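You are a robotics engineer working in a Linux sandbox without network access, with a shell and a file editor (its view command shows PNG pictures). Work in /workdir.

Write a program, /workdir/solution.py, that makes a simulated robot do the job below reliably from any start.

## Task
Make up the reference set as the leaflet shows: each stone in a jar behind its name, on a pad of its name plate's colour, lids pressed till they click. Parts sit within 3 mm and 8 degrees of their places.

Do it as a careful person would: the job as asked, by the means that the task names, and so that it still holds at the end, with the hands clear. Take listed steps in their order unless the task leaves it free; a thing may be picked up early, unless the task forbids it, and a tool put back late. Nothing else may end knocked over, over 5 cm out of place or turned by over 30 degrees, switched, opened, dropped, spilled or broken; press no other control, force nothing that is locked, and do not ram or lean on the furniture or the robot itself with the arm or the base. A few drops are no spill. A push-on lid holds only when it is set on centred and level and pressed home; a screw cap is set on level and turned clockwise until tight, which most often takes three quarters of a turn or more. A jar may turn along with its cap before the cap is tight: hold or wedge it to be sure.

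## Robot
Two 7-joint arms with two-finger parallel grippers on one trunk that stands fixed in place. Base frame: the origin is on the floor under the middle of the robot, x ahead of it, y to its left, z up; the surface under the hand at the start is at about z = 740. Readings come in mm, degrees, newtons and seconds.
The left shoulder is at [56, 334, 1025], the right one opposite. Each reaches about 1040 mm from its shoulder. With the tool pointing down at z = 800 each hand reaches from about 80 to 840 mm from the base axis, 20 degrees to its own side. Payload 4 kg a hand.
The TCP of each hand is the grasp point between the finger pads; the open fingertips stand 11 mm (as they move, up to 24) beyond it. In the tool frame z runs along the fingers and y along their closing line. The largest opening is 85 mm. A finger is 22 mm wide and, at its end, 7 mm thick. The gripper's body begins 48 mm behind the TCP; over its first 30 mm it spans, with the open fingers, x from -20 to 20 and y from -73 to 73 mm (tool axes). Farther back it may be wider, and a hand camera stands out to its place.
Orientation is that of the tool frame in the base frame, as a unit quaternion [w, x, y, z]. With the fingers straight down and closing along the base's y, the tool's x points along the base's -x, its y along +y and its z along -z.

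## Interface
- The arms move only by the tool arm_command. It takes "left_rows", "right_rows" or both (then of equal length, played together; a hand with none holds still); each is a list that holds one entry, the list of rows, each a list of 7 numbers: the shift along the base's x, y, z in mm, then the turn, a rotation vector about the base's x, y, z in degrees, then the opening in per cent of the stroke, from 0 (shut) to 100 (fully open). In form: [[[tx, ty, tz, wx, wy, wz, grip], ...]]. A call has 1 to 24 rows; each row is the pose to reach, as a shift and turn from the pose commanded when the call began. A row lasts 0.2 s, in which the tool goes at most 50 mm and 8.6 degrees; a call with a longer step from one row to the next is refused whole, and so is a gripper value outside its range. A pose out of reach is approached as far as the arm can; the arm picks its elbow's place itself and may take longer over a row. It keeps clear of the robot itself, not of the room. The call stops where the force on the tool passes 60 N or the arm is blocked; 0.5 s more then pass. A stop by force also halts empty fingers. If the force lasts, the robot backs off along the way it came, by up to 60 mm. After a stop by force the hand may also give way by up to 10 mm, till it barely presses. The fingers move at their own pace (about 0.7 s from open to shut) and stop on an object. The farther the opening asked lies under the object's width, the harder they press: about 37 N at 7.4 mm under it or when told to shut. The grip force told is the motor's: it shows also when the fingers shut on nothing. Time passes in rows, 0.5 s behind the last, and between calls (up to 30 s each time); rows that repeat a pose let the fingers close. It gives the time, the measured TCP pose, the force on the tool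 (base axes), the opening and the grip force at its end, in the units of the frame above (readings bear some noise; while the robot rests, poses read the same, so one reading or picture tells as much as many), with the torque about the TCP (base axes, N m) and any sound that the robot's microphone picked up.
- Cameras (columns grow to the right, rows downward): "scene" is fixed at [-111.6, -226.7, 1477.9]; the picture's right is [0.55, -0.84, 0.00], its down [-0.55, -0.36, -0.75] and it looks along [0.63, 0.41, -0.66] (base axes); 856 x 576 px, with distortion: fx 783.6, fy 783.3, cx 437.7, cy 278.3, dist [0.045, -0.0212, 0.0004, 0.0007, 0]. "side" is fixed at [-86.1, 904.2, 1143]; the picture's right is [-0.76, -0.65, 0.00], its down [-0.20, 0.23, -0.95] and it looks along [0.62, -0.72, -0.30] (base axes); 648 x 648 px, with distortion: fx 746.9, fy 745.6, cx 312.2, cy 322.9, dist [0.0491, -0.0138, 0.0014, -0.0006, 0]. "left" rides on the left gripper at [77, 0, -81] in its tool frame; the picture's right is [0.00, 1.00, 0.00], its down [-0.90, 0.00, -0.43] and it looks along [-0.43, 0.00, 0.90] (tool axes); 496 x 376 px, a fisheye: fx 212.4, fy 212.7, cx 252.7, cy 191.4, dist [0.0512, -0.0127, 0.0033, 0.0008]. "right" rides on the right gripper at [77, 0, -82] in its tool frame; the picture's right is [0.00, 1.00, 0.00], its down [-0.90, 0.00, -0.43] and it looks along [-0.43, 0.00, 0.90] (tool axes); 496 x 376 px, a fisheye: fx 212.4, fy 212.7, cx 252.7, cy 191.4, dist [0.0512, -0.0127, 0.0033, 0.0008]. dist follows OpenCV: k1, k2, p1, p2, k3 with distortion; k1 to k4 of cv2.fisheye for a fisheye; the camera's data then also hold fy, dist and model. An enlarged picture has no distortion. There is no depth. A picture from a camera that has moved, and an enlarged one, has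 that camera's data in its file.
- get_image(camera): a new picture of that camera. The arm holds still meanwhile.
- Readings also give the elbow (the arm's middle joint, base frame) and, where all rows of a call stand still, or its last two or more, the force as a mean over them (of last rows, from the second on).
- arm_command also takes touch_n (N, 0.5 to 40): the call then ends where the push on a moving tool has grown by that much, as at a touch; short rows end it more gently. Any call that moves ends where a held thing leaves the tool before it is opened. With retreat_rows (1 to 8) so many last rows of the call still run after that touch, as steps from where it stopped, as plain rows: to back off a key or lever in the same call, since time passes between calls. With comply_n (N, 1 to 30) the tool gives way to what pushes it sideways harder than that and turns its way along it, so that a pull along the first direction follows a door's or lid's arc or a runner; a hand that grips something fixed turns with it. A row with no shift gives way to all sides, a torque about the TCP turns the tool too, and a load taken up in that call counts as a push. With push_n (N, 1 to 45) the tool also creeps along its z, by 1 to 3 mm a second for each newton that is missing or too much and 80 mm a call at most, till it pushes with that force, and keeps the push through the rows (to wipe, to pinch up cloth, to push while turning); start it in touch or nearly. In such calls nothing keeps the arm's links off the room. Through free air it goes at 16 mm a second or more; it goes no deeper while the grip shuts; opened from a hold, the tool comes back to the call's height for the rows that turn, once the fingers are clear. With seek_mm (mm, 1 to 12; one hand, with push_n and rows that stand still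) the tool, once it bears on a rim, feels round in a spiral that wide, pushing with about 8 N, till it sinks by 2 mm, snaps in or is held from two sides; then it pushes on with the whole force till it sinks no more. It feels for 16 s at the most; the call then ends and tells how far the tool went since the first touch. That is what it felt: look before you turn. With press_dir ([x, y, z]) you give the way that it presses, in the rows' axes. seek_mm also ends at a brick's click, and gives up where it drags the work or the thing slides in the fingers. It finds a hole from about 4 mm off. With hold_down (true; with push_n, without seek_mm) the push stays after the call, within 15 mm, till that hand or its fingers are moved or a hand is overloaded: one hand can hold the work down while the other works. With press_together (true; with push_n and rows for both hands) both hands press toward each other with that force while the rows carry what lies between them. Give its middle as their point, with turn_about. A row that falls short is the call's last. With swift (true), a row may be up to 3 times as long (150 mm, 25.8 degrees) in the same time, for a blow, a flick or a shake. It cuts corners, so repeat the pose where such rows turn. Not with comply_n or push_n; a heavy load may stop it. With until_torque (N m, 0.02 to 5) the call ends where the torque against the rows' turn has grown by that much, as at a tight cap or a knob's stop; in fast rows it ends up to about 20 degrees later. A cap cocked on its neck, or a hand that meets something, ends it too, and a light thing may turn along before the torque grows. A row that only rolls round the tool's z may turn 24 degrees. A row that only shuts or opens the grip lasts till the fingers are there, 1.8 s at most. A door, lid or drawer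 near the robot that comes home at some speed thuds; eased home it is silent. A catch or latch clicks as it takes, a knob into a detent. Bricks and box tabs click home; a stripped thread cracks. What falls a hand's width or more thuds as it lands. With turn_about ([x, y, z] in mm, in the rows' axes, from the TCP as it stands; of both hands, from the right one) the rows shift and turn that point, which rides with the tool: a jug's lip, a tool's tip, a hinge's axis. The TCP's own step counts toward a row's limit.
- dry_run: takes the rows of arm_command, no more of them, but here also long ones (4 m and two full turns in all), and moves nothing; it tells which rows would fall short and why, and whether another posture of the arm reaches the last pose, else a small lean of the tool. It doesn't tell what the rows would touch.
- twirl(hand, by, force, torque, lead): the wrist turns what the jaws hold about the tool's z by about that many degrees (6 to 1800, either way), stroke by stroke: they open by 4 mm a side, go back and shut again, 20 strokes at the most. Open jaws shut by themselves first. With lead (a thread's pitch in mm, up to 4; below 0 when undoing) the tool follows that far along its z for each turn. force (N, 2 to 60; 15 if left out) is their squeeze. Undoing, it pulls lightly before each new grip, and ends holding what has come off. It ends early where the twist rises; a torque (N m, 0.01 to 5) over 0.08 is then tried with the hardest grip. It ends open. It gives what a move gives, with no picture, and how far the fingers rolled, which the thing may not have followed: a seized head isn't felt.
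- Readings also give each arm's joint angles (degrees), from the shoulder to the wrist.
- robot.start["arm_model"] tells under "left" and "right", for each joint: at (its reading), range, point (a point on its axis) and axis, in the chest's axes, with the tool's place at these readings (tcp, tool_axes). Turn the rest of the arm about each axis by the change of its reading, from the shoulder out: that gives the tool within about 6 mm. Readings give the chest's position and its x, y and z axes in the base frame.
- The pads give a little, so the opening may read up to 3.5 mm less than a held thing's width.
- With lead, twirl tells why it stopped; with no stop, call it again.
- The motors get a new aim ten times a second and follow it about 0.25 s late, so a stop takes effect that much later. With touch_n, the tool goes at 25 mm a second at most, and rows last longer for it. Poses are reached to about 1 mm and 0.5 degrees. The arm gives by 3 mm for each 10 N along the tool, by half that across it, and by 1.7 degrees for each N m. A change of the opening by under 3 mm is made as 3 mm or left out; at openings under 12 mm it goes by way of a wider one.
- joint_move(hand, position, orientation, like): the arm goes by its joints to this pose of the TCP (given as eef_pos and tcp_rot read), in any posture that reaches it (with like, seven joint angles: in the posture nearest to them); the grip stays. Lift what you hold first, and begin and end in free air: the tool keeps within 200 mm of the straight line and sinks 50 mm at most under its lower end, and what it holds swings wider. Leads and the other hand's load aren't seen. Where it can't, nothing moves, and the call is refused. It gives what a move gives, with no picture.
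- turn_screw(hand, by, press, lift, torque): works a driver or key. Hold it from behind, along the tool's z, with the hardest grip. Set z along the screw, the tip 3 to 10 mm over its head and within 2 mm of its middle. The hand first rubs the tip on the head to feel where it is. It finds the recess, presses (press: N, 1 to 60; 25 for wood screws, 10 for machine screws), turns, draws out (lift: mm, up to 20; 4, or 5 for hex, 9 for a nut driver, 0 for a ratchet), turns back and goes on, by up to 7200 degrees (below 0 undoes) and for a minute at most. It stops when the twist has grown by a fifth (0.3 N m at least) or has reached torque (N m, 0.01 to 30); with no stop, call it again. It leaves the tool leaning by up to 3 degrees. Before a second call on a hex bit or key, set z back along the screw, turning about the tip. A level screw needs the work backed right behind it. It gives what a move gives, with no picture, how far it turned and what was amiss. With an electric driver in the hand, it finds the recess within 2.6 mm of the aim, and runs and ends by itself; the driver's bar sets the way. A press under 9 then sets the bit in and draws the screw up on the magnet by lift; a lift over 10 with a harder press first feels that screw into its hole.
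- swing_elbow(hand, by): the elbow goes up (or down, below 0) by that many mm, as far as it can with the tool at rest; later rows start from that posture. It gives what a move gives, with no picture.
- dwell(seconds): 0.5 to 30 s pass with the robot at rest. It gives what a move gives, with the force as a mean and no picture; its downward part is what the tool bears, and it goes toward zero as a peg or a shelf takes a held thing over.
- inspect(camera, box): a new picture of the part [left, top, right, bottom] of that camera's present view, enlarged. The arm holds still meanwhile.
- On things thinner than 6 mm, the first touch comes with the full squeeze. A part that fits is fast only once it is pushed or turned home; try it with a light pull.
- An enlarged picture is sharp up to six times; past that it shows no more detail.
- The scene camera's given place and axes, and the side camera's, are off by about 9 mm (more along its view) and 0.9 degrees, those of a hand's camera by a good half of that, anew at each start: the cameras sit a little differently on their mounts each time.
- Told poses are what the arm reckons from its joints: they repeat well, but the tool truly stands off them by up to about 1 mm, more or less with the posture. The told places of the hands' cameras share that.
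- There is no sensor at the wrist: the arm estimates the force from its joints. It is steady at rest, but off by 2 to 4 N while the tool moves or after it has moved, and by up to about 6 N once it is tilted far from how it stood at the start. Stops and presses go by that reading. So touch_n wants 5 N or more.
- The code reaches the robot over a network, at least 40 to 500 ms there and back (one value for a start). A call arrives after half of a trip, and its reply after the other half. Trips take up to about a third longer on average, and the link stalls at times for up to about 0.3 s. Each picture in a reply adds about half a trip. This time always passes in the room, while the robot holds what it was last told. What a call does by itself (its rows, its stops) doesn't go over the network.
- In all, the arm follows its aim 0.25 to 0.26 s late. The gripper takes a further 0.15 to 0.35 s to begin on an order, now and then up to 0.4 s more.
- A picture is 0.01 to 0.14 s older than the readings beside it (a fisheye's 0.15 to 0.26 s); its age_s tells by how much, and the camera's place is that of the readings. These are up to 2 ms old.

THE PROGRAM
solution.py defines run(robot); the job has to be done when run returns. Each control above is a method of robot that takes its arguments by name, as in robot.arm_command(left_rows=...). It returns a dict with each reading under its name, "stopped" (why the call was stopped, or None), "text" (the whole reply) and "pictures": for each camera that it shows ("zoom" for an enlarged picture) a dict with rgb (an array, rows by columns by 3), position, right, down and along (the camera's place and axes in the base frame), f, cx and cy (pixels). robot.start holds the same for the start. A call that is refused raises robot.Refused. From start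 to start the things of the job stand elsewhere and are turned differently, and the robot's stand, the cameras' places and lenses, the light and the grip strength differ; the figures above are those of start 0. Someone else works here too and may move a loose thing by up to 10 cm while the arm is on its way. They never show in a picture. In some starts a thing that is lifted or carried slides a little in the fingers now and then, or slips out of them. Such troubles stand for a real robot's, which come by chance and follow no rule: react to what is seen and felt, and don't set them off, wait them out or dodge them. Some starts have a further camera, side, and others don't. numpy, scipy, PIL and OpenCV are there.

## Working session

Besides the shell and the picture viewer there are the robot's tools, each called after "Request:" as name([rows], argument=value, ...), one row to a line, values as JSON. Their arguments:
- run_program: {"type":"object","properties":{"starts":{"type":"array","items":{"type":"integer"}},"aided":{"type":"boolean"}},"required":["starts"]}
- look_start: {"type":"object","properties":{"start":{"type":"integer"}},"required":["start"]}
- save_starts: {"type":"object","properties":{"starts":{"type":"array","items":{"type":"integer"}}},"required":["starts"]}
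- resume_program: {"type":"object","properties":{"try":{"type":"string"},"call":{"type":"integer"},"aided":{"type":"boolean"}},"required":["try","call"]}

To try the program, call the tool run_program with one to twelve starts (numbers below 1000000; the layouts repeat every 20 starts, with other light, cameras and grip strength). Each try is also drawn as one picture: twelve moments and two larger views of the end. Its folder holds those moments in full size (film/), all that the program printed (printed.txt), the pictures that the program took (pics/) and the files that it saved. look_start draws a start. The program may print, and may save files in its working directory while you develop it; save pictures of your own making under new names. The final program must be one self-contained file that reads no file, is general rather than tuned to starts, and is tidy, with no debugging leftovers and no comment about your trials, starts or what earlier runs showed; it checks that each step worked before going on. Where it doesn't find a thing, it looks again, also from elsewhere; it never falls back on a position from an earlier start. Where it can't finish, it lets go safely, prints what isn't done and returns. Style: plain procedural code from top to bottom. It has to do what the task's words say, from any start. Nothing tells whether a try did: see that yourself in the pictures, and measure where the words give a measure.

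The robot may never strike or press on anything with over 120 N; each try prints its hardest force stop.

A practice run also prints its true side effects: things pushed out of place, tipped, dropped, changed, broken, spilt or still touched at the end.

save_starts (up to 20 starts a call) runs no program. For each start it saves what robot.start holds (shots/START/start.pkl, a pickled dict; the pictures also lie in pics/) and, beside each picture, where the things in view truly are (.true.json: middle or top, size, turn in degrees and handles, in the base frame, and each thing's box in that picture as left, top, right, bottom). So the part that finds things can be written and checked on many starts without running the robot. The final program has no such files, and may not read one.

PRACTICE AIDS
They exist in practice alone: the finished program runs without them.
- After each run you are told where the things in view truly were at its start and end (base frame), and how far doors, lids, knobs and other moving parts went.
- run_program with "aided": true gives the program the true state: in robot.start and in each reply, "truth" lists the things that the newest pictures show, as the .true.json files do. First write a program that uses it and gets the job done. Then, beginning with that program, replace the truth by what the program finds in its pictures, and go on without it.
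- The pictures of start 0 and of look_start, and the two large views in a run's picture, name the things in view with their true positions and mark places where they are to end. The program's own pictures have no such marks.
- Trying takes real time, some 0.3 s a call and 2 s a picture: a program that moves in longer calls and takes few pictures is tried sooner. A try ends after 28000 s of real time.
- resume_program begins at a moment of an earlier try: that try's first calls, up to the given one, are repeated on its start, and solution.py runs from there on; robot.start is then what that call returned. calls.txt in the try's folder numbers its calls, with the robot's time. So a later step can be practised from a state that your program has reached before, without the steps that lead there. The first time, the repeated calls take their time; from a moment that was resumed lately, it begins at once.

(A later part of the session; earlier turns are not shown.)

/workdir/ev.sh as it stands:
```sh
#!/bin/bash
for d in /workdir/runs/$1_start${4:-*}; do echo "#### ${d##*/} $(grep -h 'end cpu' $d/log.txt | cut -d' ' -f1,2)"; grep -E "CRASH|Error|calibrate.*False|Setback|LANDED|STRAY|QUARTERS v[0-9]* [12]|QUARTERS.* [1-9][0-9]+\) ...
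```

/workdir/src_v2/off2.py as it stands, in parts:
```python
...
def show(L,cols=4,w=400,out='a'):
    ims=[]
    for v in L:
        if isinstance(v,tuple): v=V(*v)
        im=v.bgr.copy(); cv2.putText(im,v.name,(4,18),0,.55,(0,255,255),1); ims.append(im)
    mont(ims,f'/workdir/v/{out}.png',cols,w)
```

Request:
run_program(starts=[123,143,132,133,134,135,136,137,138,139,120,121])

```text
start 123: the program ran to its end; ended at 832 s after 510 calls; force stops 0; side effects: none; picture: runs/038_start123/film.png
truly, at the start (base frame, mm): jar holder middle [630.0, 209.0, 752.0], turned -90.0 degrees; gem jar middle [497.0, 328.0, 751.0], turned -64.0 degrees; jar pad middle [712.0, 291.0, 751.0], turned 101.0 degrees; jade stone middle [691.0, 24.0, 746.0], turned -119.0 degrees; gem jar middle [523.0, 496.0, 751.0], turned -111.0 degrees; jar pad middle [709.0, 405.0, 751.0], turned -77.0 degrees; amber stone middle [524.0, 179.0, 746.0], turned -75.0 degrees; gem jar middle [642.0, 434.0, 751.0], turned 152.0 degrees; jar pad middle [725.0, 149.0, 751.0], turned -91.0 degrees; lapis stone middle [648.0, -3.0, 745.0], turned -38.0 degrees; gem jar middle [727.0, 536.0, 751.0], turned -86.0 degrees; jar pad middle [720.0, 215.0, 751.0], turned -56.0 degrees; agate stone middle [528.0, 6.0, 746.0], turned -6.0 degrees; jar lid middle [472.0, 10.0, 752.0], turned -88.0 degrees; jar lid middle [606.0, -75.0, 752.0], turned 96.0 degrees; jar lid middle [715.0, -58.0, 752.0], turned -65.0 degrees
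truly, at the end (base frame, mm): jar holder middle [631.0, 209.0, 752.0], turned -90.0 degrees; gem jar middle [640.0, 242.0, 767.0], turned -53.0 degrees; jar pad middle [641.0, 175.0, 771.0], turned 78.0 degrees; jade stone middle [639.0, 308.0, 784.0], turned -90.0 degrees; gem jar middle [641.0, 176.0, 767.0], turned -112.0 degrees; jar pad middle [641.0, 110.0, 771.0], turned -170.0 degrees; amber stone middle [639.0, 242.0, 784.0], turned -91.0 degrees; gem jar middle [640.0, 308.0, 767.0], turned 153.0 degrees; jar pad middle [639.0, 308.0, 771.0], turned -89.0 degrees; lapis stone middle [641.0, 176.0, 783.0], turned -131.0 degrees; gem jar middle [641.0, 110.0, 767.0], turned 25.0 degrees; jar pad middle [639.0, 242.0, 771.0], turned -59.0 degrees; agate stone middle [641.0, 111.0, 784.0], turned 90.0 degrees; jar lid middle [640.0, 308.0, 784.0], turned -129.0 degrees; jar lid middle [640.0, 242.0, 784.0], turned 86.0 degrees; jar lid middle [641.0, 110.0, 784.0], turned -85.0 degrees
[4, 4, 4, 4] setbacks 0

start 143: the program ran to its end; ended at 735 s after 526 calls; force stops 0; side effects: none; picture: runs/038_start143/film.png
truly, at the start (base frame, mm): jar holder middle [631.0, 209.0, 752.0], turned -90.0 degrees; gem jar middle [498.0, 328.0, 751.0], turned -64.0 degrees; jar pad middle [712.0, 290.0, 751.0], turned 101.0 degrees; jade stone middle [691.0, 24.0, 746.0], turned -119.0 degrees; gem jar middle [523.0, 496.0, 751.0], turned -111.0 degrees; jar pad middle [709.0, 405.0, 751.0], turned -77.0 degrees; amber stone middle [525.0, 178.0, 746.0], turned -75.0 degrees; gem jar middle [642.0, 434.0, 751.0], turned 152.0 degrees; jar pad middle [725.0, 148.0, 751.0], turned -91.0 degrees; lapis stone middle [648.0, -3.0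, 745.0], turned -38.0 degrees; gem jar middle [727.0, 536.0, 751.0], turned -86.0 degrees; jar pad middle [720.0, 215.0, 751.0], turned -56.0 degrees; agate stone middle [528.0, 5.0, 746.0], turned -6.0 degrees; jar lid middle [472.0, 9.0, 752.0], turned -88.0 degrees; jar lid middle [606.0, -76.0, 752.0], turned 96.0 degrees; jar lid middle [715.0, -58.0, 752.0], turned -65.0 degrees
truly, at the end (base frame, mm): jar holder middle [631.0, 209.0, 752.0], turned -90.0 degrees; gem jar middle [641.0, 241.0, 767.0], turned -53.0 degrees; jar pad middle [641.0, 176.0, 771.0], turned 78.0 degrees; jade stone middle [641.0, 308.0, 784.0], turned -91.0 degrees; gem jar middle [641.0, 176.0, 767.0], turned -111.0 degrees; jar pad middle [641.0, 110.0, 771.0], turned -169.0 degrees; amber stone middle [642.0, 242.0, 784.0], turned -90.0 degrees; gem jar middle [641.0, 308.0, 767.0], turned 152.0 degrees; jar pad middle [640.0, 307.0, 771.0], turned 76.0 degrees; lapis stone middle [642.0, 176.0, 783.0], turned -132.0 degrees; gem jar middle [641.0, 109.0, 767.0], turned 34.0 degrees; jar pad middle [640.0, 241.0, 771.0], turned -128.0 degrees; agate stone middle [641.0, 110.0, 784.0], turned 90.0 degrees; jar lid middle [641.0, 308.0, 784.0], turned -128.0 degrees; jar lid middle [641.0, 241.0, 784.0], turned 86.0 degrees; jar lid middle [641.0, 109.0, 784.0], turned -86.0 degrees
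[4, 4, 4, 4] setbacks 1

start 132: the program ran to its end; ended at 958 s after 494 calls; force stops 0; side effects: none; picture: runs/038_start132/film.png
truly, at the start (base frame, mm): jar holder middle [453.0, 204.0, 752.0], turned -20.0 degrees; gem jar middle [449.0, 343.0, 751.0], turned -99.0 degrees; jar pad middle [663.0, 219.0, 751.0], turned -86.0 degrees; jade stone middle [487.0, 26.0, 746.0], turned -145.0 degrees; gem jar middle [546.0, 371.0, 751.0], turned -104.0 degrees; jar pad middle [666.0, 290.0, 751.0], turned -86.0 degrees; amber stone middle [533.0, 81.0, 746.0], turned -105.0 degrees; gem jar middle [637.0, 372.0, 751.0], turned -81.0 degrees; jar pad middle [668.0, 57.0, 751.0], turned -64.0 degrees; lapis stone middle [581.0, -25.0, 745.0], turned -9.0 degrees; gem jar middle [609.0, 508.0, 751.0], turned -64.0 degrees; jar pad middle [679.0, 162.0, 751.0], turned -88.0 degrees; agate stone middle [532.0, -57.0, 746.0], turned 10.0 degrees; jar lid middle [459.0, -43.0, 752.0], turned -55.0 degrees; jar lid middle [627.0, -158.0, 752.0], turned -14.0 degrees; jar lid middle [729.0, -79.0, 752.0], turned -73.0 degrees
truly, at the end (base frame, mm): jar holder middle [454.0, 204.0, 752.0], turned -20.0 degrees; gem jar middle [364.0, 247.0, 767.0], turned -29.0 degrees; jar pad middle [364.0, 247.0, 771.0], turned -36.0 degrees; jade stone middle [363.0, 247.0, 784.0], turned -20.0 degrees; gem jar middle [426.0, 224.0, 767.0], turned -91.0 degrees; jar pad middle [426.0, 224.0, 771.0], turned -83.0 degrees; amber stone middle [426.0, 225.0, 784.0], turned -20.0 degrees; gem jar middle [488.0, 202.0, 767.0], turned 178.0 degrees; jar pad middle [487.0, 201.0, 771.0], turned -50.0 degrees; lapis stone middle [487.0, 202.0,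 783.0], turned -16.0 degrees; gem jar middle [550.0, 178.0, 767.0], turned -84.0 degrees; jar pad middle [549.0, 179.0, 771.0], turned -81.0 degrees; agate stone middle [549.0, 179.0, 784.0], turned 159.0 degrees; jar lid middle [550.0, 178.0, 784.0], turned 6.0 degrees; jar lid middle [364.0, 247.0, 784.0], turned 175.0 degrees; jar lid middle [426.0, 224.0, 784.0], turned -43.0 degrees
[4, 4, 4, 4] setbacks 1

start 133: the program ran to its end; ended at 770 s after 493 calls; force stops 0; side effects: none; picture: runs/038_start133/film.png
truly, at the start (base frame, mm): jar holder middle [444.0, 146.0, 752.0], turned -81.0 degrees; gem jar middle [460.0, 329.0, 751.0], turned -94.0 degrees; jar pad middle [548.0, 152.0, 751.0], turned -120.0 degrees; jade stone middle [621.0, -12.0, 746.0], turned -132.0 degrees; gem jar middle [393.0, 376.0, 751.0], turned -77.0 degrees; jar pad middle [635.0, 203.0, 751.0], turned -78.0 degrees; amber stone middle [427.0, -33.0, 746.0], turned 145.0 degrees; gem jar middle [565.0, 255.0, 751.0], turned -66.0 degrees; jar pad middle [576.0, 82.0, 751.0], turned -92.0 degrees; lapis stone middle [575.0, 28.0, 745.0], turned -25.0 degrees; gem jar middle [607.0, 433.0, 751.0], turned -51.0 degrees; jar pad middle [643.0, 129.0, 751.0], turned 87.0 degrees; agate stone middle [476.0, -120.0, 746.0], turned -33.0 degrees; jar lid middle [498.0, -235.0, 752.0], turned -54.0 degrees; jar lid middle [570.0, -195.0, 752.0], turned -90.0 degrees; jar lid middle [678.0, -154.0, 752.0], turned -120.0 degrees
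truly, at the end (base frame, mm): jar holder middle [444.0, 146.0, 752.0], turned -81.0 degrees; gem jar middle [438.0, 245.0, 767.0], turned -105.0 degrees; jar pad middle [437.0, 245.0, 771.0], turned -130.0 degrees; jade stone middle [438.0, 245.0, 784.0], turned -81.0 degrees; gem jar middle [459.0, 116.0, 767.0], turned -79.0 degrees; jar pad middle [448.0, 181.0, 771.0], turned -78.0 degrees; amber stone middle [448.0, 181.0, 784.0], turned 99.0 degrees; gem jar middle [448.0, 180.0, 767.0], turned -58.0 degrees; jar pad middle [459.0, 116.0, 771.0], turned -136.0 degrees; lapis stone middle [460.0, 116.0, 783.0], turned -138.0 degrees; gem jar middle [470.0, 50.0, 767.0], turned -53.0 degrees; jar pad middle [469.0, 50.0, 771.0], turned 64.0 degrees; agate stone middle [468.0, 50.0, 784.0], turned -82.0 degrees; jar lid middle [470.0, 50.0, 784.0], turned -52.0 degrees; jar lid middle [438.0, 245.0, 784.0], turned -98.0 degrees; jar lid middle [448.0, 180.0, 784.0], turned -101.0 degrees
[4, 4, 4, 4] setbacks 1

start 134: the program ran to its end; ended at 761 s after 473 calls; force stops 0; side effects: none; picture: runs/038_start134/film.png
truly, at the start (base frame, mm): jar holder middle [397.0, 163.0, 752.0], turned -10.0 degrees; gem jar middle [474.0, 297.0, 751.0], turned -105.0 degrees; jar pad middle [645.0, 162.0, 751.0], turned -97.0 degrees; jade stone middle [475.0, 2.0, 746.0], turned -89.0 degrees; gem jar middle [387.0, 377.0, 751.0], turned -103.0 degrees; jar pad middle [587.0, 243.0, 751.0], turned -110.0 degrees; amber stone middle [529.0, 20.0, 746.0], turned -98.0 degrees; gem jar middle [660.0, 308.0, 751.0], turned -107.0 degrees; jar pad middle [594.0, 37.0, 751.0], turned -132.0 degrees; lapis stone middle [600.0, -22.0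, 745.0], turned -20.0 degrees; gem jar middle [492.0, 448.0, 751.0], turned -103.0 degrees; jar pad middle [584.0, 130.0, 751.0], turned -120.0 degrees; agate stone middle [364.0, -95.0, 746.0], turned 22.0 degrees; jar lid middle [416.0, -183.0, 752.0], turned -107.0 degrees; jar lid middle [485.0, -187.0, 752.0], turned -91.0 degrees; jar lid middle [561.0, -181.0, 752.0], turned -123.0 degrees
truly, at the end (base frame, mm): jar holder middle [397.0, 163.0, 752.0], turned -10.0 degrees; gem jar middle [302.0, 191.0, 767.0], turned -25.0 degrees; jar pad middle [301.0, 190.0, 771.0], turned -4.0 degrees; jade stone middle [301.0, 190.0, 784.0], turned -10.0 degrees; gem jar middle [366.0, 179.0, 767.0], turned -63.0 degrees; jar pad middle [366.0, 178.0, 771.0], turned -79.0 degrees; amber stone middle [366.0, 179.0, 784.0], turned -10.0 degrees; gem jar middle [432.0, 167.0, 767.0], turned 153.0 degrees; jar pad middle [431.0, 167.0, 771.0], turned 147.0 degrees; lapis stone middle [432.0, 168.0, 783.0], turned -154.0 degrees; gem jar middle [497.0, 156.0, 767.0], turned -103.0 degrees; jar pad middle [496.0, 155.0, 771.0], turned -121.0 degrees; agate stone middle [496.0, 157.0, 784.0], turned 170.0 degrees; jar lid middle [302.0, 191.0, 784.0], turned -147.0 degrees; jar lid middle [432.0, 167.0, 784.0], turned 170.0 degrees; jar lid middle [497.0, 156.0, 784.0], turned 178.0 degrees
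[4, 4, 4, 4] setbacks 0

start 135: the program ran to its end; ended at 741 s after 507 calls; force stops 0; side effects: none; picture: runs/038_start135/film.png
truly, at the start (base frame, mm): jar holder middle [408.0, 165.0, 752.0], turned 91.0 degrees; gem jar middle [425.0, 377.0, 751.0], turned 155.0 degrees; jar pad middle [510.0, 305.0, 751.0], turned -53.0 degrees; jade stone middle [553.0, -113.0, 746.0], turned -133.0 degrees; gem jar middle [452.0, 460.0, 751.0], turned -125.0 degrees; jar pad middle [638.0, 229.0, 751.0], turned -94.0 degrees; amber stone middle [491.0, -34.0, 746.0], turned -118.0 degrees; gem jar middle [619.0, 370.0, 751.0], turned -118.0 degrees; jar pad middle [537.0, 176.0, 751.0], turned -75.0 degrees; lapis stone middle [660.0, 36.0, 745.0], turned -34.0 degrees; gem jar middle [544.0, 495.0, 751.0], turned -70.0 degrees; jar pad middle [640.0, 152.0, 751.0], turned -77.0 degrees; agate stone middle [498.0, -96.0, 746.0], turned 55.0 degrees; jar lid middle [416.0, -64.0, 752.0], turned -105.0 degrees; jar lid middle [639.0, -174.0, 752.0], turned -1.0 degrees; jar lid middle [615.0, -100.0, 752.0], turned -56.0 degrees
truly, at the end (base frame, mm): jar holder middle [408.0, 165.0, 752.0], turned 91.0 degrees; gem jar middle [400.0, 67.0, 767.0], turned -24.0 degrees; jar pad middle [401.0, 66.0, 771.0], turned 38.0 degrees; jade stone middle [400.0, 66.0, 784.0], turned -89.0 degrees; gem jar middle [398.0, 198.0, 767.0], turned -34.0 degrees; jar pad middle [397.0, 264.0, 771.0], turned -96.0 degrees; amber stone middle [398.0, 132.0, 784.0], turned -90.0 degrees; gem jar middle [398.0, 132.0, 767.0], turned -107.0 degrees; jar pad middle [398.0, 198.0, 771.0], turned -154.0 degrees; lapis stone middle [397.0, 198.0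, 783.0], turned 16.0 degrees; gem jar middle [397.0, 264.0, 767.0], turned -69.0 degrees; jar pad middle [399.0, 132.0, 771.0], turned 101.0 degrees; agate stone middle [397.0, 265.0, 784.0], turned 90.0 degrees; jar lid middle [398.0, 198.0, 784.0], turned -105.0 degrees; jar lid middle [400.0, 67.0, 784.0], turned -100.0 degrees; jar lid middle [397.0, 264.0, 784.0], turned -55.0 degrees
[4, 4, 4, 4] setbacks 2

start 136: the program ran to its end; ended at 731 s after 482 calls; force stops 0; side effects: none; picture: runs/038_start136/film.png
truly, at the start (base frame, mm): jar holder middle [442.0, 102.0, 752.0], turned 4.0 degrees; gem jar middle [480.0, 222.0, 751.0], turned -76.0 degrees; jar pad middle [619.0, 172.0, 751.0], turned -70.0 degrees; jade stone middle [494.0, -57.0, 746.0], turned -88.0 degrees; gem jar middle [493.0, 392.0, 751.0], turned -44.0 degrees; jar pad middle [695.0, 152.0, 751.0], turned -116.0 degrees; amber stone middle [539.0, -113.0, 746.0], turned -83.0 degrees; gem jar middle [629.0, 284.0, 751.0], turned -110.0 degrees; jar pad middle [677.0, 21.0, 751.0], turned -109.0 degrees; lapis stone middle [636.0, -141.0, 745.0], turned -15.0 degrees; gem jar middle [683.0, 392.0, 751.0], turned -116.0 degrees; jar pad middle [682.0, 93.0, 751.0], turned -109.0 degrees; agate stone middle [634.0, -181.0, 746.0], turned -25.0 degrees; jar lid middle [403.0, -201.0, 752.0], turned 40.0 degrees; jar lid middle [526.0, -236.0, 752.0], turned -64.0 degrees; jar lid middle [682.0, -244.0, 752.0], turned 132.0 degrees
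truly, at the end (base frame, mm): jar holder middle [442.0, 102.0, 752.0], turned 4.0 degrees; gem jar middle [540.0, 119.0, 767.0], turned -72.0 degrees; jar pad middle [344.0, 105.0, 771.0], turned 25.0 degrees; jade stone middle [343.0, 105.0, 784.0], turned 4.0 degrees; gem jar middle [343.0, 105.0, 767.0], turned 50.0 degrees; jar pad middle [541.0, 120.0, 771.0], turned -139.0 degrees; amber stone middle [408.0, 109.0, 784.0], turned 4.0 degrees; gem jar middle [409.0, 110.0, 767.0], turned -96.0 degrees; jar pad middle [474.0, 115.0, 771.0], turned 179.0 degrees; lapis stone middle [475.0, 115.0, 783.0], turned 77.0 degrees; gem jar middle [474.0, 115.0, 767.0], turned 149.0 degrees; jar pad middle [408.0, 110.0, 771.0], turned -96.0 degrees; agate stone middle [541.0, 120.0, 784.0], turned 4.0 degrees; jar lid middle [540.0, 119.0, 784.0], turned 64.0 degrees; jar lid middle [343.0, 105.0, 784.0], turned 120.0 degrees; jar lid middle [409.0, 110.0, 784.0], turned 126.0 degrees
[4, 4, 4, 4] setbacks 0

start 137: the program ran to its end; ended at 796 s after 506 calls; force stops 0; side effects: none; picture: runs/038_start137/film.png
truly, at the start (base frame, mm): jar holder middle [465.0, 115.0, 752.0], turned 179.0 degrees; gem jar middle [558.0, 253.0, 751.0], turned -84.0 degrees; jar pad middle [659.0, 235.0, 751.0], turned 152.0 degrees; jade stone middle [609.0, 28.0, 746.0], turned -119.0 degrees; gem jar middle [533.0, 371.0, 751.0], turned -63.0 degrees; jar pad middle [654.0, 291.0, 751.0], turned -99.0 degrees; amber stone middle [510.0, -7.0, 746.0], turned -95.0 degrees; gem jar middle [658.0, 358.0, 751.0], turned -135.0 degrees; jar pad middle [651.0, 86.0, 751.0], turned -102.0 degrees; lapis stone middle [577.0, -46.0, 745.0], turned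 47.0 degrees; gem jar middle [660.0, 489.0, 751.0], turned -58.0 degrees; jar pad middle [639.0, 146.0, 751.0], turned -109.0 degrees; agate stone middle [489.0, 29.0, 746.0], turned -5.0 degrees; jar lid middle [421.0, -82.0, 752.0], turned -120.0 degrees; jar lid middle [562.0, -151.0, 752.0], turned -65.0 degrees; jar lid middle [652.0, -76.0, 752.0], turned -108.0 degrees
truly, at the end (base frame, mm): jar holder middle [465.0, 115.0, 752.0], turned 179.0 degrees; gem jar middle [564.0, 103.0, 767.0], turned -125.0 degrees; jar pad middle [433.0, 105.0, 771.0], turned -36.0 degrees; jade stone middle [564.0, 103.0, 784.0], turned 179.0 degrees; gem jar middle [499.0, 104.0, 767.0], turned -93.0 degrees; jar pad middle [367.0, 106.0, 771.0], turned 78.0 degrees; amber stone middle [499.0, 104.0, 784.0], turned 180.0 degrees; gem jar middle [433.0, 105.0, 767.0], turned 55.0 degrees; jar pad middle [564.0, 103.0, 771.0], turned -135.0 degrees; lapis stone middle [433.0, 104.0, 783.0], turned -115.0 degrees; gem jar middle [367.0, 106.0, 767.0], turned -59.0 degrees; jar pad middle [499.0, 104.0, 771.0], turned -133.0 degrees; agate stone middle [366.0, 106.0, 784.0], turned -1.0 degrees; jar lid middle [499.0, 104.0, 784.0], turned -131.0 degrees; jar lid middle [367.0, 106.0, 784.0], turned -56.0 degrees; jar lid middle [433.0, 105.0, 784.0], turned 10.0 degrees
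[4, 4, 4, 4] setbacks 1

start 138: the program ran to its end; ended at 737 s after 476 calls; force stops 0; side effects: none; picture: runs/038_start138/film.png
truly, at the start (base frame, mm): jar holder middle [450.0, 80.0, 752.0], turned 84.0 degrees; gem jar middle [591.0, 212.0, 751.0], turned -95.0 degrees; jar pad middle [585.0, 127.0, 751.0], turned -86.0 degrees; jade stone middle [475.0, -116.0, 746.0], turned -139.0 degrees; gem jar middle [537.0, 295.0, 751.0], turned -113.0 degrees; jar pad middle [665.0, 155.0, 751.0], turned 91.0 degrees; amber stone middle [516.0, -98.0, 746.0], turned -93.0 degrees; gem jar middle [660.0, 277.0, 751.0], turned -81.0 degrees; jar pad middle [583.0, -89.0, 751.0], turned -97.0 degrees; lapis stone middle [687.0, -98.0, 745.0], turned -45.0 degrees; gem jar middle [713.0, 380.0, 751.0], turned -127.0 degrees; jar pad middle [688.0, 67.0, 751.0], turned -146.0 degrees; agate stone middle [528.0, -205.0, 746.0], turned -63.0 degrees; jar lid middle [544.0, -287.0, 752.0], turned -91.0 degrees; jar lid middle [616.0, -271.0, 752.0], turned -76.0 degrees; jar lid middle [748.0, -181.0, 752.0], turned -75.0 degrees
truly, at the end (base frame, mm): jar holder middle [450.0, 80.0, 752.0], turned 84.0 degrees; gem jar middle [430.0, -17.0, 767.0], turned 79.0 degrees; jar pad middle [444.0, 114.0, 771.0], turned -164.0 degrees; jade stone middle [429.0, -17.0, 784.0], turned -96.0 degrees; gem jar middle [437.0, 48.0, 767.0], turned -100.0 degrees; jar pad middle [437.0, 48.0, 771.0], turned 78.0 degrees; amber stone middle [437.0, 49.0, 784.0], turned -96.0 degrees; gem jar middle [444.0, 114.0, 767.0], turned -177.0 degrees; jar pad middle [429.0, -18.0, 771.0], turned 0.0 degrees; lapis stone middle [443.0, 114.0,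 783.0], turned 148.0 degrees; gem jar middle [451.0, 179.0, 767.0], turned -103.0 degrees; jar pad middle [451.0, 179.0, 771.0], turned -35.0 degrees; agate stone middle [450.0, 179.0, 784.0], turned 84.0 degrees; jar lid middle [430.0, -17.0, 784.0], turned -108.0 degrees; jar lid middle [437.0, 48.0, 784.0], turned -73.0 degrees; jar lid middle [444.0, 114.0, 784.0], turned -131.0 degrees
[4, 4, 4, 4] setbacks 0

start 139: the program ran to its end; ended at 661 s after 483 calls; force stops 0; side effects: none; picture: runs/038_start139/film.png
truly, at the start (base frame, mm): jar holder middle [510.0, 141.0, 752.0], turned -88.0 degrees; gem jar middle [481.0, 334.0, 751.0], turned -100.0 degrees; jar pad middle [626.0, 172.0, 751.0], turned -107.0 degrees; jade stone middle [418.0, -58.0, 746.0], turned -113.0 degrees; gem jar middle [378.0, 382.0, 751.0], turned -53.0 degrees; jar pad middle [627.0, 257.0, 751.0], turned -106.0 degrees; amber stone middle [585.0, -88.0, 746.0], turned -95.0 degrees; gem jar middle [621.0, 329.0, 751.0], turned -84.0 degrees; jar pad middle [640.0, 54.0, 751.0], turned -9.0 degrees; lapis stone middle [549.0, -39.0, 745.0], turned -7.0 degrees; gem jar middle [556.0, 401.0, 751.0], turned -96.0 degrees; jar pad middle [628.0, 109.0, 751.0], turned -80.0 degrees; agate stone middle [496.0, -127.0, 746.0], turned -58.0 degrees; jar lid middle [381.0, -148.0, 752.0], turned -60.0 degrees; jar lid middle [471.0, -198.0, 752.0], turned -143.0 degrees; jar lid middle [649.0, -178.0, 752.0], turned -107.0 degrees
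truly, at the end (base frame, mm): jar holder middle [510.0, 141.0, 752.0], turned -88.0 degrees; gem jar middle [518.0, 240.0, 767.0], turned -98.0 degrees; jar pad middle [517.0, 240.0, 771.0], turned -115.0 degrees; jade stone middle [517.0, 240.0, 784.0], turned -88.0 degrees; gem jar middle [524.0, 42.0, 767.0], turned -52.0 degrees; jar pad middle [524.0, 42.0, 771.0], turned -116.0 degrees; amber stone middle [519.0, 174.0, 784.0], turned -81.0 degrees; gem jar middle [519.0, 173.0, 767.0], turned -65.0 degrees; jar pad middle [521.0, 109.0, 771.0], turned -68.0 degrees; lapis stone middle [521.0, 108.0, 783.0], turned -108.0 degrees; gem jar middle [521.0, 108.0, 767.0], turned -94.0 degrees; jar pad middle [519.0, 173.0, 771.0], turned -93.0 degrees; agate stone middle [525.0, 42.0, 784.0], turned -88.0 degrees; jar lid middle [521.0, 108.0, 784.0], turned -58.0 degrees; jar lid middle [524.0, 42.0, 784.0], turned -142.0 degrees; jar lid middle [519.0, 173.0, 784.0], turned -126.0 degrees
[4, 4, 4, 4] setbacks 1

start 120: the program ran to its end; ended at 778 s after 486 calls; force stops 0; side effects: none; picture: runs/038_start120/film.png
truly, at the start (base frame, mm): jar holder middle [422.0, 216.0, 752.0], turned -122.0 degrees; gem jar middle [441.0, 442.0, 751.0], turned -95.0 degrees; jar pad middle [577.0, 219.0, 751.0], turned 5.0 degrees; jade stone middle [525.0, -60.0, 746.0], turned -58.0 degrees; gem jar middle [470.0, 544.0, 751.0], turned -93.0 degrees; jar pad middle [615.0, 357.0, 751.0], turned -90.0 degrees; amber stone middle [584.0, 145.0, 746.0], turned 90.0 degrees; gem jar middle [514.0, 413.0, 751.0], turned -88.0 degrees; jar pad middle [640.0, 138.0, 751.0], turned -22.0 degrees; lapis stone middle [430.0, 38.0, 745.0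], turned -47.0 degrees; gem jar middle [577.0, 540.0, 751.0], turned -103.0 degrees; jar pad middle [573.0, 298.0, 751.0], turned -121.0 degrees; agate stone middle [470.0, -31.0, 746.0], turned 6.0 degrees; jar lid middle [400.0, -41.0, 752.0], turned -128.0 degrees; jar lid middle [680.0, -113.0, 752.0], turned -65.0 degrees; jar lid middle [588.0, -79.0, 752.0], turned -84.0 degrees
truly, at the end (base frame, mm): jar holder middle [422.0, 216.0, 752.0], turned -122.0 degrees; gem jar middle [448.0, 238.0, 767.0], turned -116.0 degrees; jar pad middle [483.0, 295.0, 771.0], turned 154.0 degrees; jade stone middle [483.0, 294.0, 784.0], turned -122.0 degrees; gem jar middle [413.0, 182.0, 767.0], turned 95.0 degrees; jar pad middle [379.0, 126.0, 771.0], turned -96.0 degrees; amber stone middle [448.0, 239.0, 784.0], turned 58.0 degrees; gem jar middle [483.0, 295.0, 767.0], turned -110.0 degrees; jar pad middle [413.0, 183.0, 771.0], turned -177.0 degrees; lapis stone middle [413.0, 181.0, 783.0], turned 133.0 degrees; gem jar middle [379.0, 126.0, 767.0], turned 86.0 degrees; jar pad middle [448.0, 239.0, 771.0], turned -135.0 degrees; agate stone middle [379.0, 126.0, 784.0], turned -121.0 degrees; jar lid middle [413.0, 182.0, 784.0], turned -179.0 degrees; jar lid middle [448.0, 238.0, 784.0], turned 14.0 degrees; jar lid middle [379.0, 126.0, 784.0], turned -85.0 degrees
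[4, 4, 4, 4] setbacks 0

start 121: the program ran to its end; ended at 784 s after 557 calls; force stops 0; side effects: none; picture: runs/038_start121/film.png
truly, at the start (base frame, mm): jar holder middle [494.0, 128.0, 752.0], turned 159.0 degrees; gem jar middle [456.0, 316.0, 751.0], turned -118.0 degrees; jar pad middle [599.0, 284.0, 751.0], turned -92.0 degrees; jade stone middle [633.0, -81.0, 746.0], turned -156.0 degrees; gem jar middle [549.0, 378.0, 751.0], turned -112.0 degrees; jar pad middle [681.0, 273.0, 751.0], turned 16.0 degrees; amber stone middle [424.0, -10.0, 746.0], turned -76.0 degrees; gem jar middle [624.0, 385.0, 751.0], turned -117.0 degrees; jar pad middle [698.0, 84.0, 751.0], turned -105.0 degrees; lapis stone middle [623.0, -38.0, 745.0], turned 151.0 degrees; gem jar middle [573.0, 501.0, 751.0], turned -97.0 degrees; jar pad middle [700.0, 139.0, 751.0], turned 15.0 degrees; agate stone middle [485.0, -40.0, 746.0], turned 38.0 degrees; jar lid middle [477.0, -155.0, 752.0], turned -113.0 degrees; jar lid middle [605.0, -163.0, 752.0], turned -75.0 degrees; jar lid middle [717.0, -100.0, 752.0], turned -110.0 degrees
truly, at the end (base frame, mm): jar holder middle [494.0, 128.0, 752.0], turned 159.0 degrees; gem jar middle [583.0, 83.0, 767.0], turned 80.0 degrees; jar pad middle [460.0, 131.0, 771.0], turned 107.0 degrees; jade stone middle [583.0, 83.0, 784.0], turned 159.0 degrees; gem jar middle [520.0, 107.0, 767.0], turned -66.0 degrees; jar pad middle [398.0, 156.0, 771.0], turned 19.0 degrees; amber stone middle [519.0, 107.0, 784.0], turned -22.0 degrees; gem jar middle [460.0, 131.0, 767.0], turned 2.0 degrees; jar pad middle [583.0, 84.0, 771.0], turned -101.0 degrees; lapis stone middle [460.0, 131.0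, 783.0], turned -164.0 degrees; gem jar middle [398.0, 155.0, 767.0], turned 62.0 degrees; jar pad middle [520.0, 106.0, 771.0], turned 122.0 degrees; agate stone middle [398.0, 155.0, 784.0], turned -21.0 degrees; jar lid middle [398.0, 155.0, 784.0], turned -114.0 degrees; jar lid middle [520.0, 107.0, 784.0], turned -105.0 degrees; jar lid middle [460.0, 131.0, 784.0], turned 179.0 degrees
[4, 4, 4, 4] setbacks 1
```

```bash
cd /workdir; ./ev.sh 038 130 10; grep -h -A2 -E "seated" runs/038_start139/log.txt | grep seated | cut -c1-200; ls /workdir/*.py /workdir/*.sh
```

```text
#### 038_start120 777.5 #486
#### 038_start121 784.0 #557
#118 : left hand was stopped: stopped in row 12 (left hand): held thing left tool; commanded pose is now measured one
#335 TAKE OUT [582 83 170]
#### 038_start123 831.8 #510
#411 GRAB left lid [762 17] 0 7
#464 GRAB right lid [715 -57] 0 7
#### 038_start132 958.1 #494
#296 : fingers did not get a steady hold of amber
#### 038_start133 770.2 #493
#274 : fingers did not get a steady hold of jade
#### 038_start134 760.5 #473
#### 038_start135 740.7 #507
#91 : fingers did not get a steady hold of jar
#102 : jar is not where it was seen
#### 038_start136 731.3 #482
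#### 038_start137 796.2 #506
#188 : fingers did not get a steady hold of white pad
#### 038_start138 736.5 #476
#### 038_start139 661.0 #483
#89 : jar is not where it was seen
#404 SEEK ['right tool went since first touch: [-0, -2, -2]']
#### 038_start143 735.0 #526
#200 : fingers did not get a steady hold of black pad
#427 GRAB left lid [762 16] 0 7
#480 GRAB right lid [715 -58] 0 7
164.3 #110    seated v35 [ 0.5 -0.1  0. ] score 0.73 None
191.0 #132    seated v42 [0.5 0.5 0. ] score 0.76 None
218.7 #154    seated v49 [0.5 0.5 0. ] score 0.76 None
247.6 #176    seated v56 [-0.7  0.5  0. ] score 0.79 None
274.6 #198    seated v62 [-0.4 -0.1  0. ] score 0.62 None
303.2 #221    seated v68 [0.07 0.07 0.  ] score 0.65 None
330.9 #243    seated v74 [-0.7  0.8  0. ] score 0.62 None
358.3 #265    seated v80 [-0.45  0.31  0.  ] score 0.64 None
388.2 #288    seated v87 [-0.51  0.03 91.88] score 0.07 None
414.7 #309    seated v93 [-0.16  0.16 91.08] score 0.04 None
442.2 #330    seated v99 [ -0.25   0.51 121.17] score 0.02 None
472.3 #353    seated v106 [  0.2    0.45 -87.68] score 0.02 None
498.4 #375    seated v113 [0.13 0.35 0.  ] score 0.59 None
560.4 #412    seated v120 [ 0.2  -1.13  0.  ] score 0.62 None
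602.9 #443    seated v127 [ 0.5  -0.55  0.  ] score 0.62 None
642.8 #473    seated v134 [ 0.8  -0.12  0.  ] score 0.63 None
/workdir/cl.py
/workdir/ev.sh
/workdir/final_v1.py
/workdir/mont.py
/workdir/solution.py
/workdir/summ.py
```

```bash
cd /workdir; sed -n '/== lid 1/,/== lid 2/p' runs/038_start139/log.txt | cut -c1-220; echo; sed -n '/== jade 0/,/== amber 1/p' runs/038_start121/log.txt | cut -c1-200; cat summ.py | head -40
```

```text
512.3 #384 == lid 1
512.3 #384  pick right lid [ 649.07 -178.68] 0
525.5 #392    measure v115 [-0.24  0.17  0.  ] score 0.40 None
529.8 #394    lower short -0.4 h28.4 gap 60.5/0.0 F[1.5, 0.0, 0.5]
533.2 #396  grip h28.5 gap 45.1/23.4 F[0.4, 0.4, 0.4] [0.37 0.  ]
537.6 #399    holder v116 True 4 [-0.43  0.37 -0.11]
537.6 #400    measure v117 [-0.88  1.07  0.  ] score 0.18 None
537.6 #400  hold [-1.39  0.06] h96.6 gap 45.1/23.8 F[2.0, -1.3, 0.7]
542.0 #403    lower short 6.5 h66.0 gap 45.1/23.7 F[1.0, -0.3, 0.0]
542.0 #404    SEEK ['the right tool went since the first touch: [-0.9, -2.0, -2.3]']
542.0 #404    stopped stopped in row 2 (right hand): it sank and bears again, or is held from two sides; the commanded pose is now t
554.2 #405    lower short 3.7 h63.2 gap 45.1/24.0 F[1.1, 0.0, 5.9]
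554.2 #406    holder v118 True 4 [0.22 0.21 0.04]
560.4 #411    holder v119 True 4 [ 0.03  0.06 -0.03]
560.4 #412    seated v120 [ 0.2  -1.13  0.  ] score 0.62 None
569.4 #417    lower short 3.4 h80.1 gap 0.0/30.0 F[0.7, 1.6, 8.2]
571.0 #419    ['heard: snap']
575.0 #421  pressed True
575.0 #421 == lid 2

458.2 #312 == jade 0
458.2 #312  pick left jade [634.39 -78.9 ] 0
467.2 #318    measure v100 [ -1.15  -0.06 204.29] score 0.06 None
470.4 #320    measure v101 [ 0.42  0.49 23.66] score 0.06 None
474.5 #322    lower short 0.1 h26.3 gap 28.5/0.0 F[-0.5, 0.3, 0.1]
477.4 #324  grip h26.7 gap 16.7/20.7 F[0.0, 0.4, -0.2] [0.01 0.  ]
481.0 #327    holder v102 True 1 [-0.32  0.14  0.25]
481.0 #327  hold [0.01 0.  ] h80.4 gap 16.7/20.5 F[-0.2, 0.4, -0.7]
484.1 #329    lower short 0.1 h66.8 gap 16.7/20.6 F[-0.5, 0.3, -1.1]
484.1 #330    holder v103 True 1 [ 0.4   0.12 -0.19]
488.6 #334    holder v104 True 2 [ 0.34  0.19 -0.13]
488.6 #335     truth []
488.6 #335    seated v105 [ -0.74   0.13 170.86] score 0.04 None
488.6 #335  TAKE OUT [582.3   83.7  170.86]
495.1 #339    lower short 1.1 h64.8 gap 24.7/0.3 F[-1.5, 0.1, 1.9]
497.9 #341  grip h64.4 gap 16.7/20.5 F[-1.4, 0.0, 2.7] [-0.39  0.  ]
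500.6 #344    holder v106 True 1 [-0.61 -0.36  0.33]
500.6 #344  hold [-0.39  0.  ] h81.3 gap 16.7/19.7 F[-1.1, 0.6, -0.4]
504.1 #346    lower short 0.7 h67.6 gap 15.6/17.8 F[-1.1, 0.3, 2.5]
504.1 #347    holder v107 True 1 [ 0.24  0.14 -0.22]
508.6 #351    holder v108 True 2 [ 0.32  0.16 -0.14]
508.6 #352     truth []
508.6 #352    seated v109 [ -0.64   0.32 159.61] score 0.04 None
508.6 #352 == amber 1
590.4 #417 == jade 0
592.8 #419    holder v129 True 2 [ 0.08  0.15 -0.04]
592.8 #420     truth []
592.8 #420    seated v130 [ -0.42   0.41 159.44] score 0.05 None
592.8 #420  pick left lid [701.24  12.32] 0
600.5 #426    measure v132 [-0.3   0.05  0.  ] score 0.46 None
604.9 #428    lower short 0.1 h28.9 gap 60.8/0.1 F[-0.3, 0.5, -0.2]
608.2 #430  grip h29.1 gap 46.0/41.2 F[-0.3, 0.6, -0.2] [0.19 0.  ]
614.5 #433    holder v133 True 2 [ 0.42 -0.33  0.1 ]
614.5 #434    measure v134 [0.21 0.05 0.  ] score 0.31 None
614.5 #434  hold [0.21 0.05] h91.6 gap 45.6/39.4 F[-0.5, -1.5, 0.0]
617.7 #436    lower short 2.3 h62.4 gap 45.6/39.6 F[0.1, 0.4, 1.7]
617.7 #437    holder v135 True 1 [-0.23  0.35 -0.02]
622.4 #441    holder v136 True 2 [0.32 0.31 0.01]
622.4 #442     truth []
622.4 #442    seated v137 [ 0.5  -0.74  0.  ] score 0.61 None
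631.0 #447    lower short 4.2 h80.9 gap 0.0/31.9 F[-0.2, 1.0, 0.8]
632.7 #449    ['heard: snap']
636.7 #451  pressed True
636.7 #451 == lid 1
636.7 #451 == amber 1
import json,glob,pickle,numpy as np
def truth(s):
    T={}
    for f in sorted(glob.glob(f'shots/{s}/pics/*.true.json')):
        for t in json.load(open(f))['things']:
            T[(t['name'],tuple(t['centre']))]=t
    return sorted(T.values(),key=lambda t:t['name'])
if __name__=='__main__':
  for s in range(20):
    d=pickle.load(open(f'shots/{s}/start.pkl','rb'))
    print('==',s,list(d['pictures']),d['left_eef_pos'],d['right_eef_pos'],d['left_tcp_rot'],d['right_tcp_rot'],d['chest position'],d['pictures']['scene']['position'],d['pictures']['scene']['rgb'].shape,d['pictures']['left']['rgb'].shape)
    for t in truth(s): print('   ',t['name'],t['centre'],t['size'],t['yaw'],t['tilt'])
```

```bash
cd /workdir/src; cat off2.py; cat ../mont.py; ls ../runs/038_start139 | sed -n '110,125p'
```

```text
import glob,pickle,time,sys,os
for f in sorted(glob.glob('/workdir/src/p[1-9]_*.py')): exec(compile(open(f).read(),f,'exec'))
sys.path.insert(0,'/workdir')
from mont import mont
np.set_printoptions(suppress=True,linewidth=250,precision=2)
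def load(f):
    d=pickle.load(open(f,'rb')); s=d['state']
    world.holder,world.leaflet,world.layers=s['holder'],s['leaflet'],s['layers']; world.parts=[SimpleNamespace(**p) for p in s['parts']]
    world.missing=set(s.get('missing',())); world.arms={h:SimpleNamespace(**s['arms'][h]) for h in HANDS}
    p=dict(d['pic']); p['rgb']=cv2.imdecode(p['rgb'],1)
    v=make_view(d['hand'],p); v.d=d; v.name=f.split('runs/')[1].replace('_start','s')[:-4]; v.rgb=p['rgb']; v.bgr=p['rgb'][...,::-1].copy(); return v
def V(run,start,n): return load(glob.glob(f'/workdir/runs/{run:03d}_start{start}/v{n:03d}_*.pkl')[0])
def files(runs,tag): return sorted(f for r in runs for f in glob.glob(f'/workdir/runs/{r:03d}_*/v*_{tag}.pkl'))
NAMES={'jar':'gem jar','white pad':'jar pad','black pad':'jar pad','lid':'jar lid'}
def tr(v,kind,c=None):
    L=[t for t in v.d['truth'] if NAMES.get(kind,kind) in t['name']]
    if not L: return None
    if c is None: return L[0]
    return min(L,key=lambda t:np.linalg.norm((np.array(t['centre'])-[0,0,740])[:len(c)]-c))
def th(v):
    t=tr(v,'holder'); return None if t is None else np.r_[t['centre'][:2],t['yaw']]
def show(L,cols=4,w=400,out='a'):
    ims=[]
    for v in L:
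        if isinstance(v,tuple): v=V(*v)
        im=v.bgr.copy(); cv2.putText(im,v.name,(4,18),0,.55,(0,255,255),1); ims.append(im)
    mont(ims,f'/workdir/v/{out}.png',cols,w)
import cv2,numpy as np,sys
def mont(files,out,cols=3,w=None):
    ims=[cv2.imread(f) if isinstance(f,str) else f for f in files]
    if w: ims=[cv2.resize(i,(w,int(i.shape[0]*w/i.shape[1])),interpolation=cv2.INTER_AREA) for i in ims]
    H=max(i.shape[0] for i in ims); W=max(i.shape[1] for i in ims)
    rows=(len(ims)+cols-1)//cols
    o=np.zeros((H*rows,W*cols,3),np.uint8)
    for k,i in enumerate(ims):
        if i.ndim==2: i=cv2.cvtColor(i,cv2.COLOR_GRAY2BGR)
        o[k//cols*H:k//cols*H+i.shape[0],k%cols*W:k%cols*W+i.shape[1]]=i
    cv2.imwrite(out,o)
if __name__=='__main__':
    mont(sys.argv[3:],'/workdir/v/'+sys.argv[1]+'.png',int(sys.argv[2]))
v103_holder_in_place.pkl
v104_holder_in_place.pkl
v105_holder_in_place.pkl
v106_see_seated.pkl
v107_sight.pkl
v108_examine.pkl
v109_holder_in_place.pkl
v110_check_hold.pkl
v111_holder_in_place.pkl
v112_holder_in_place.pkl
v113_see_seated.pkl
v114_sight.pkl
v115_examine.pkl
v116_holder_in_place.pkl
v117_check_hold.pkl
v118_holder_in_place.pkl
```

```bash
cd /workdir/src; cat > t30.py <<'E'
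exec(open('off2.py').read())
show([(38,139,n) for n in (93,110,115,117,118,120)],3,480)
E
python3 t30.py
```

```text
(no output)
```

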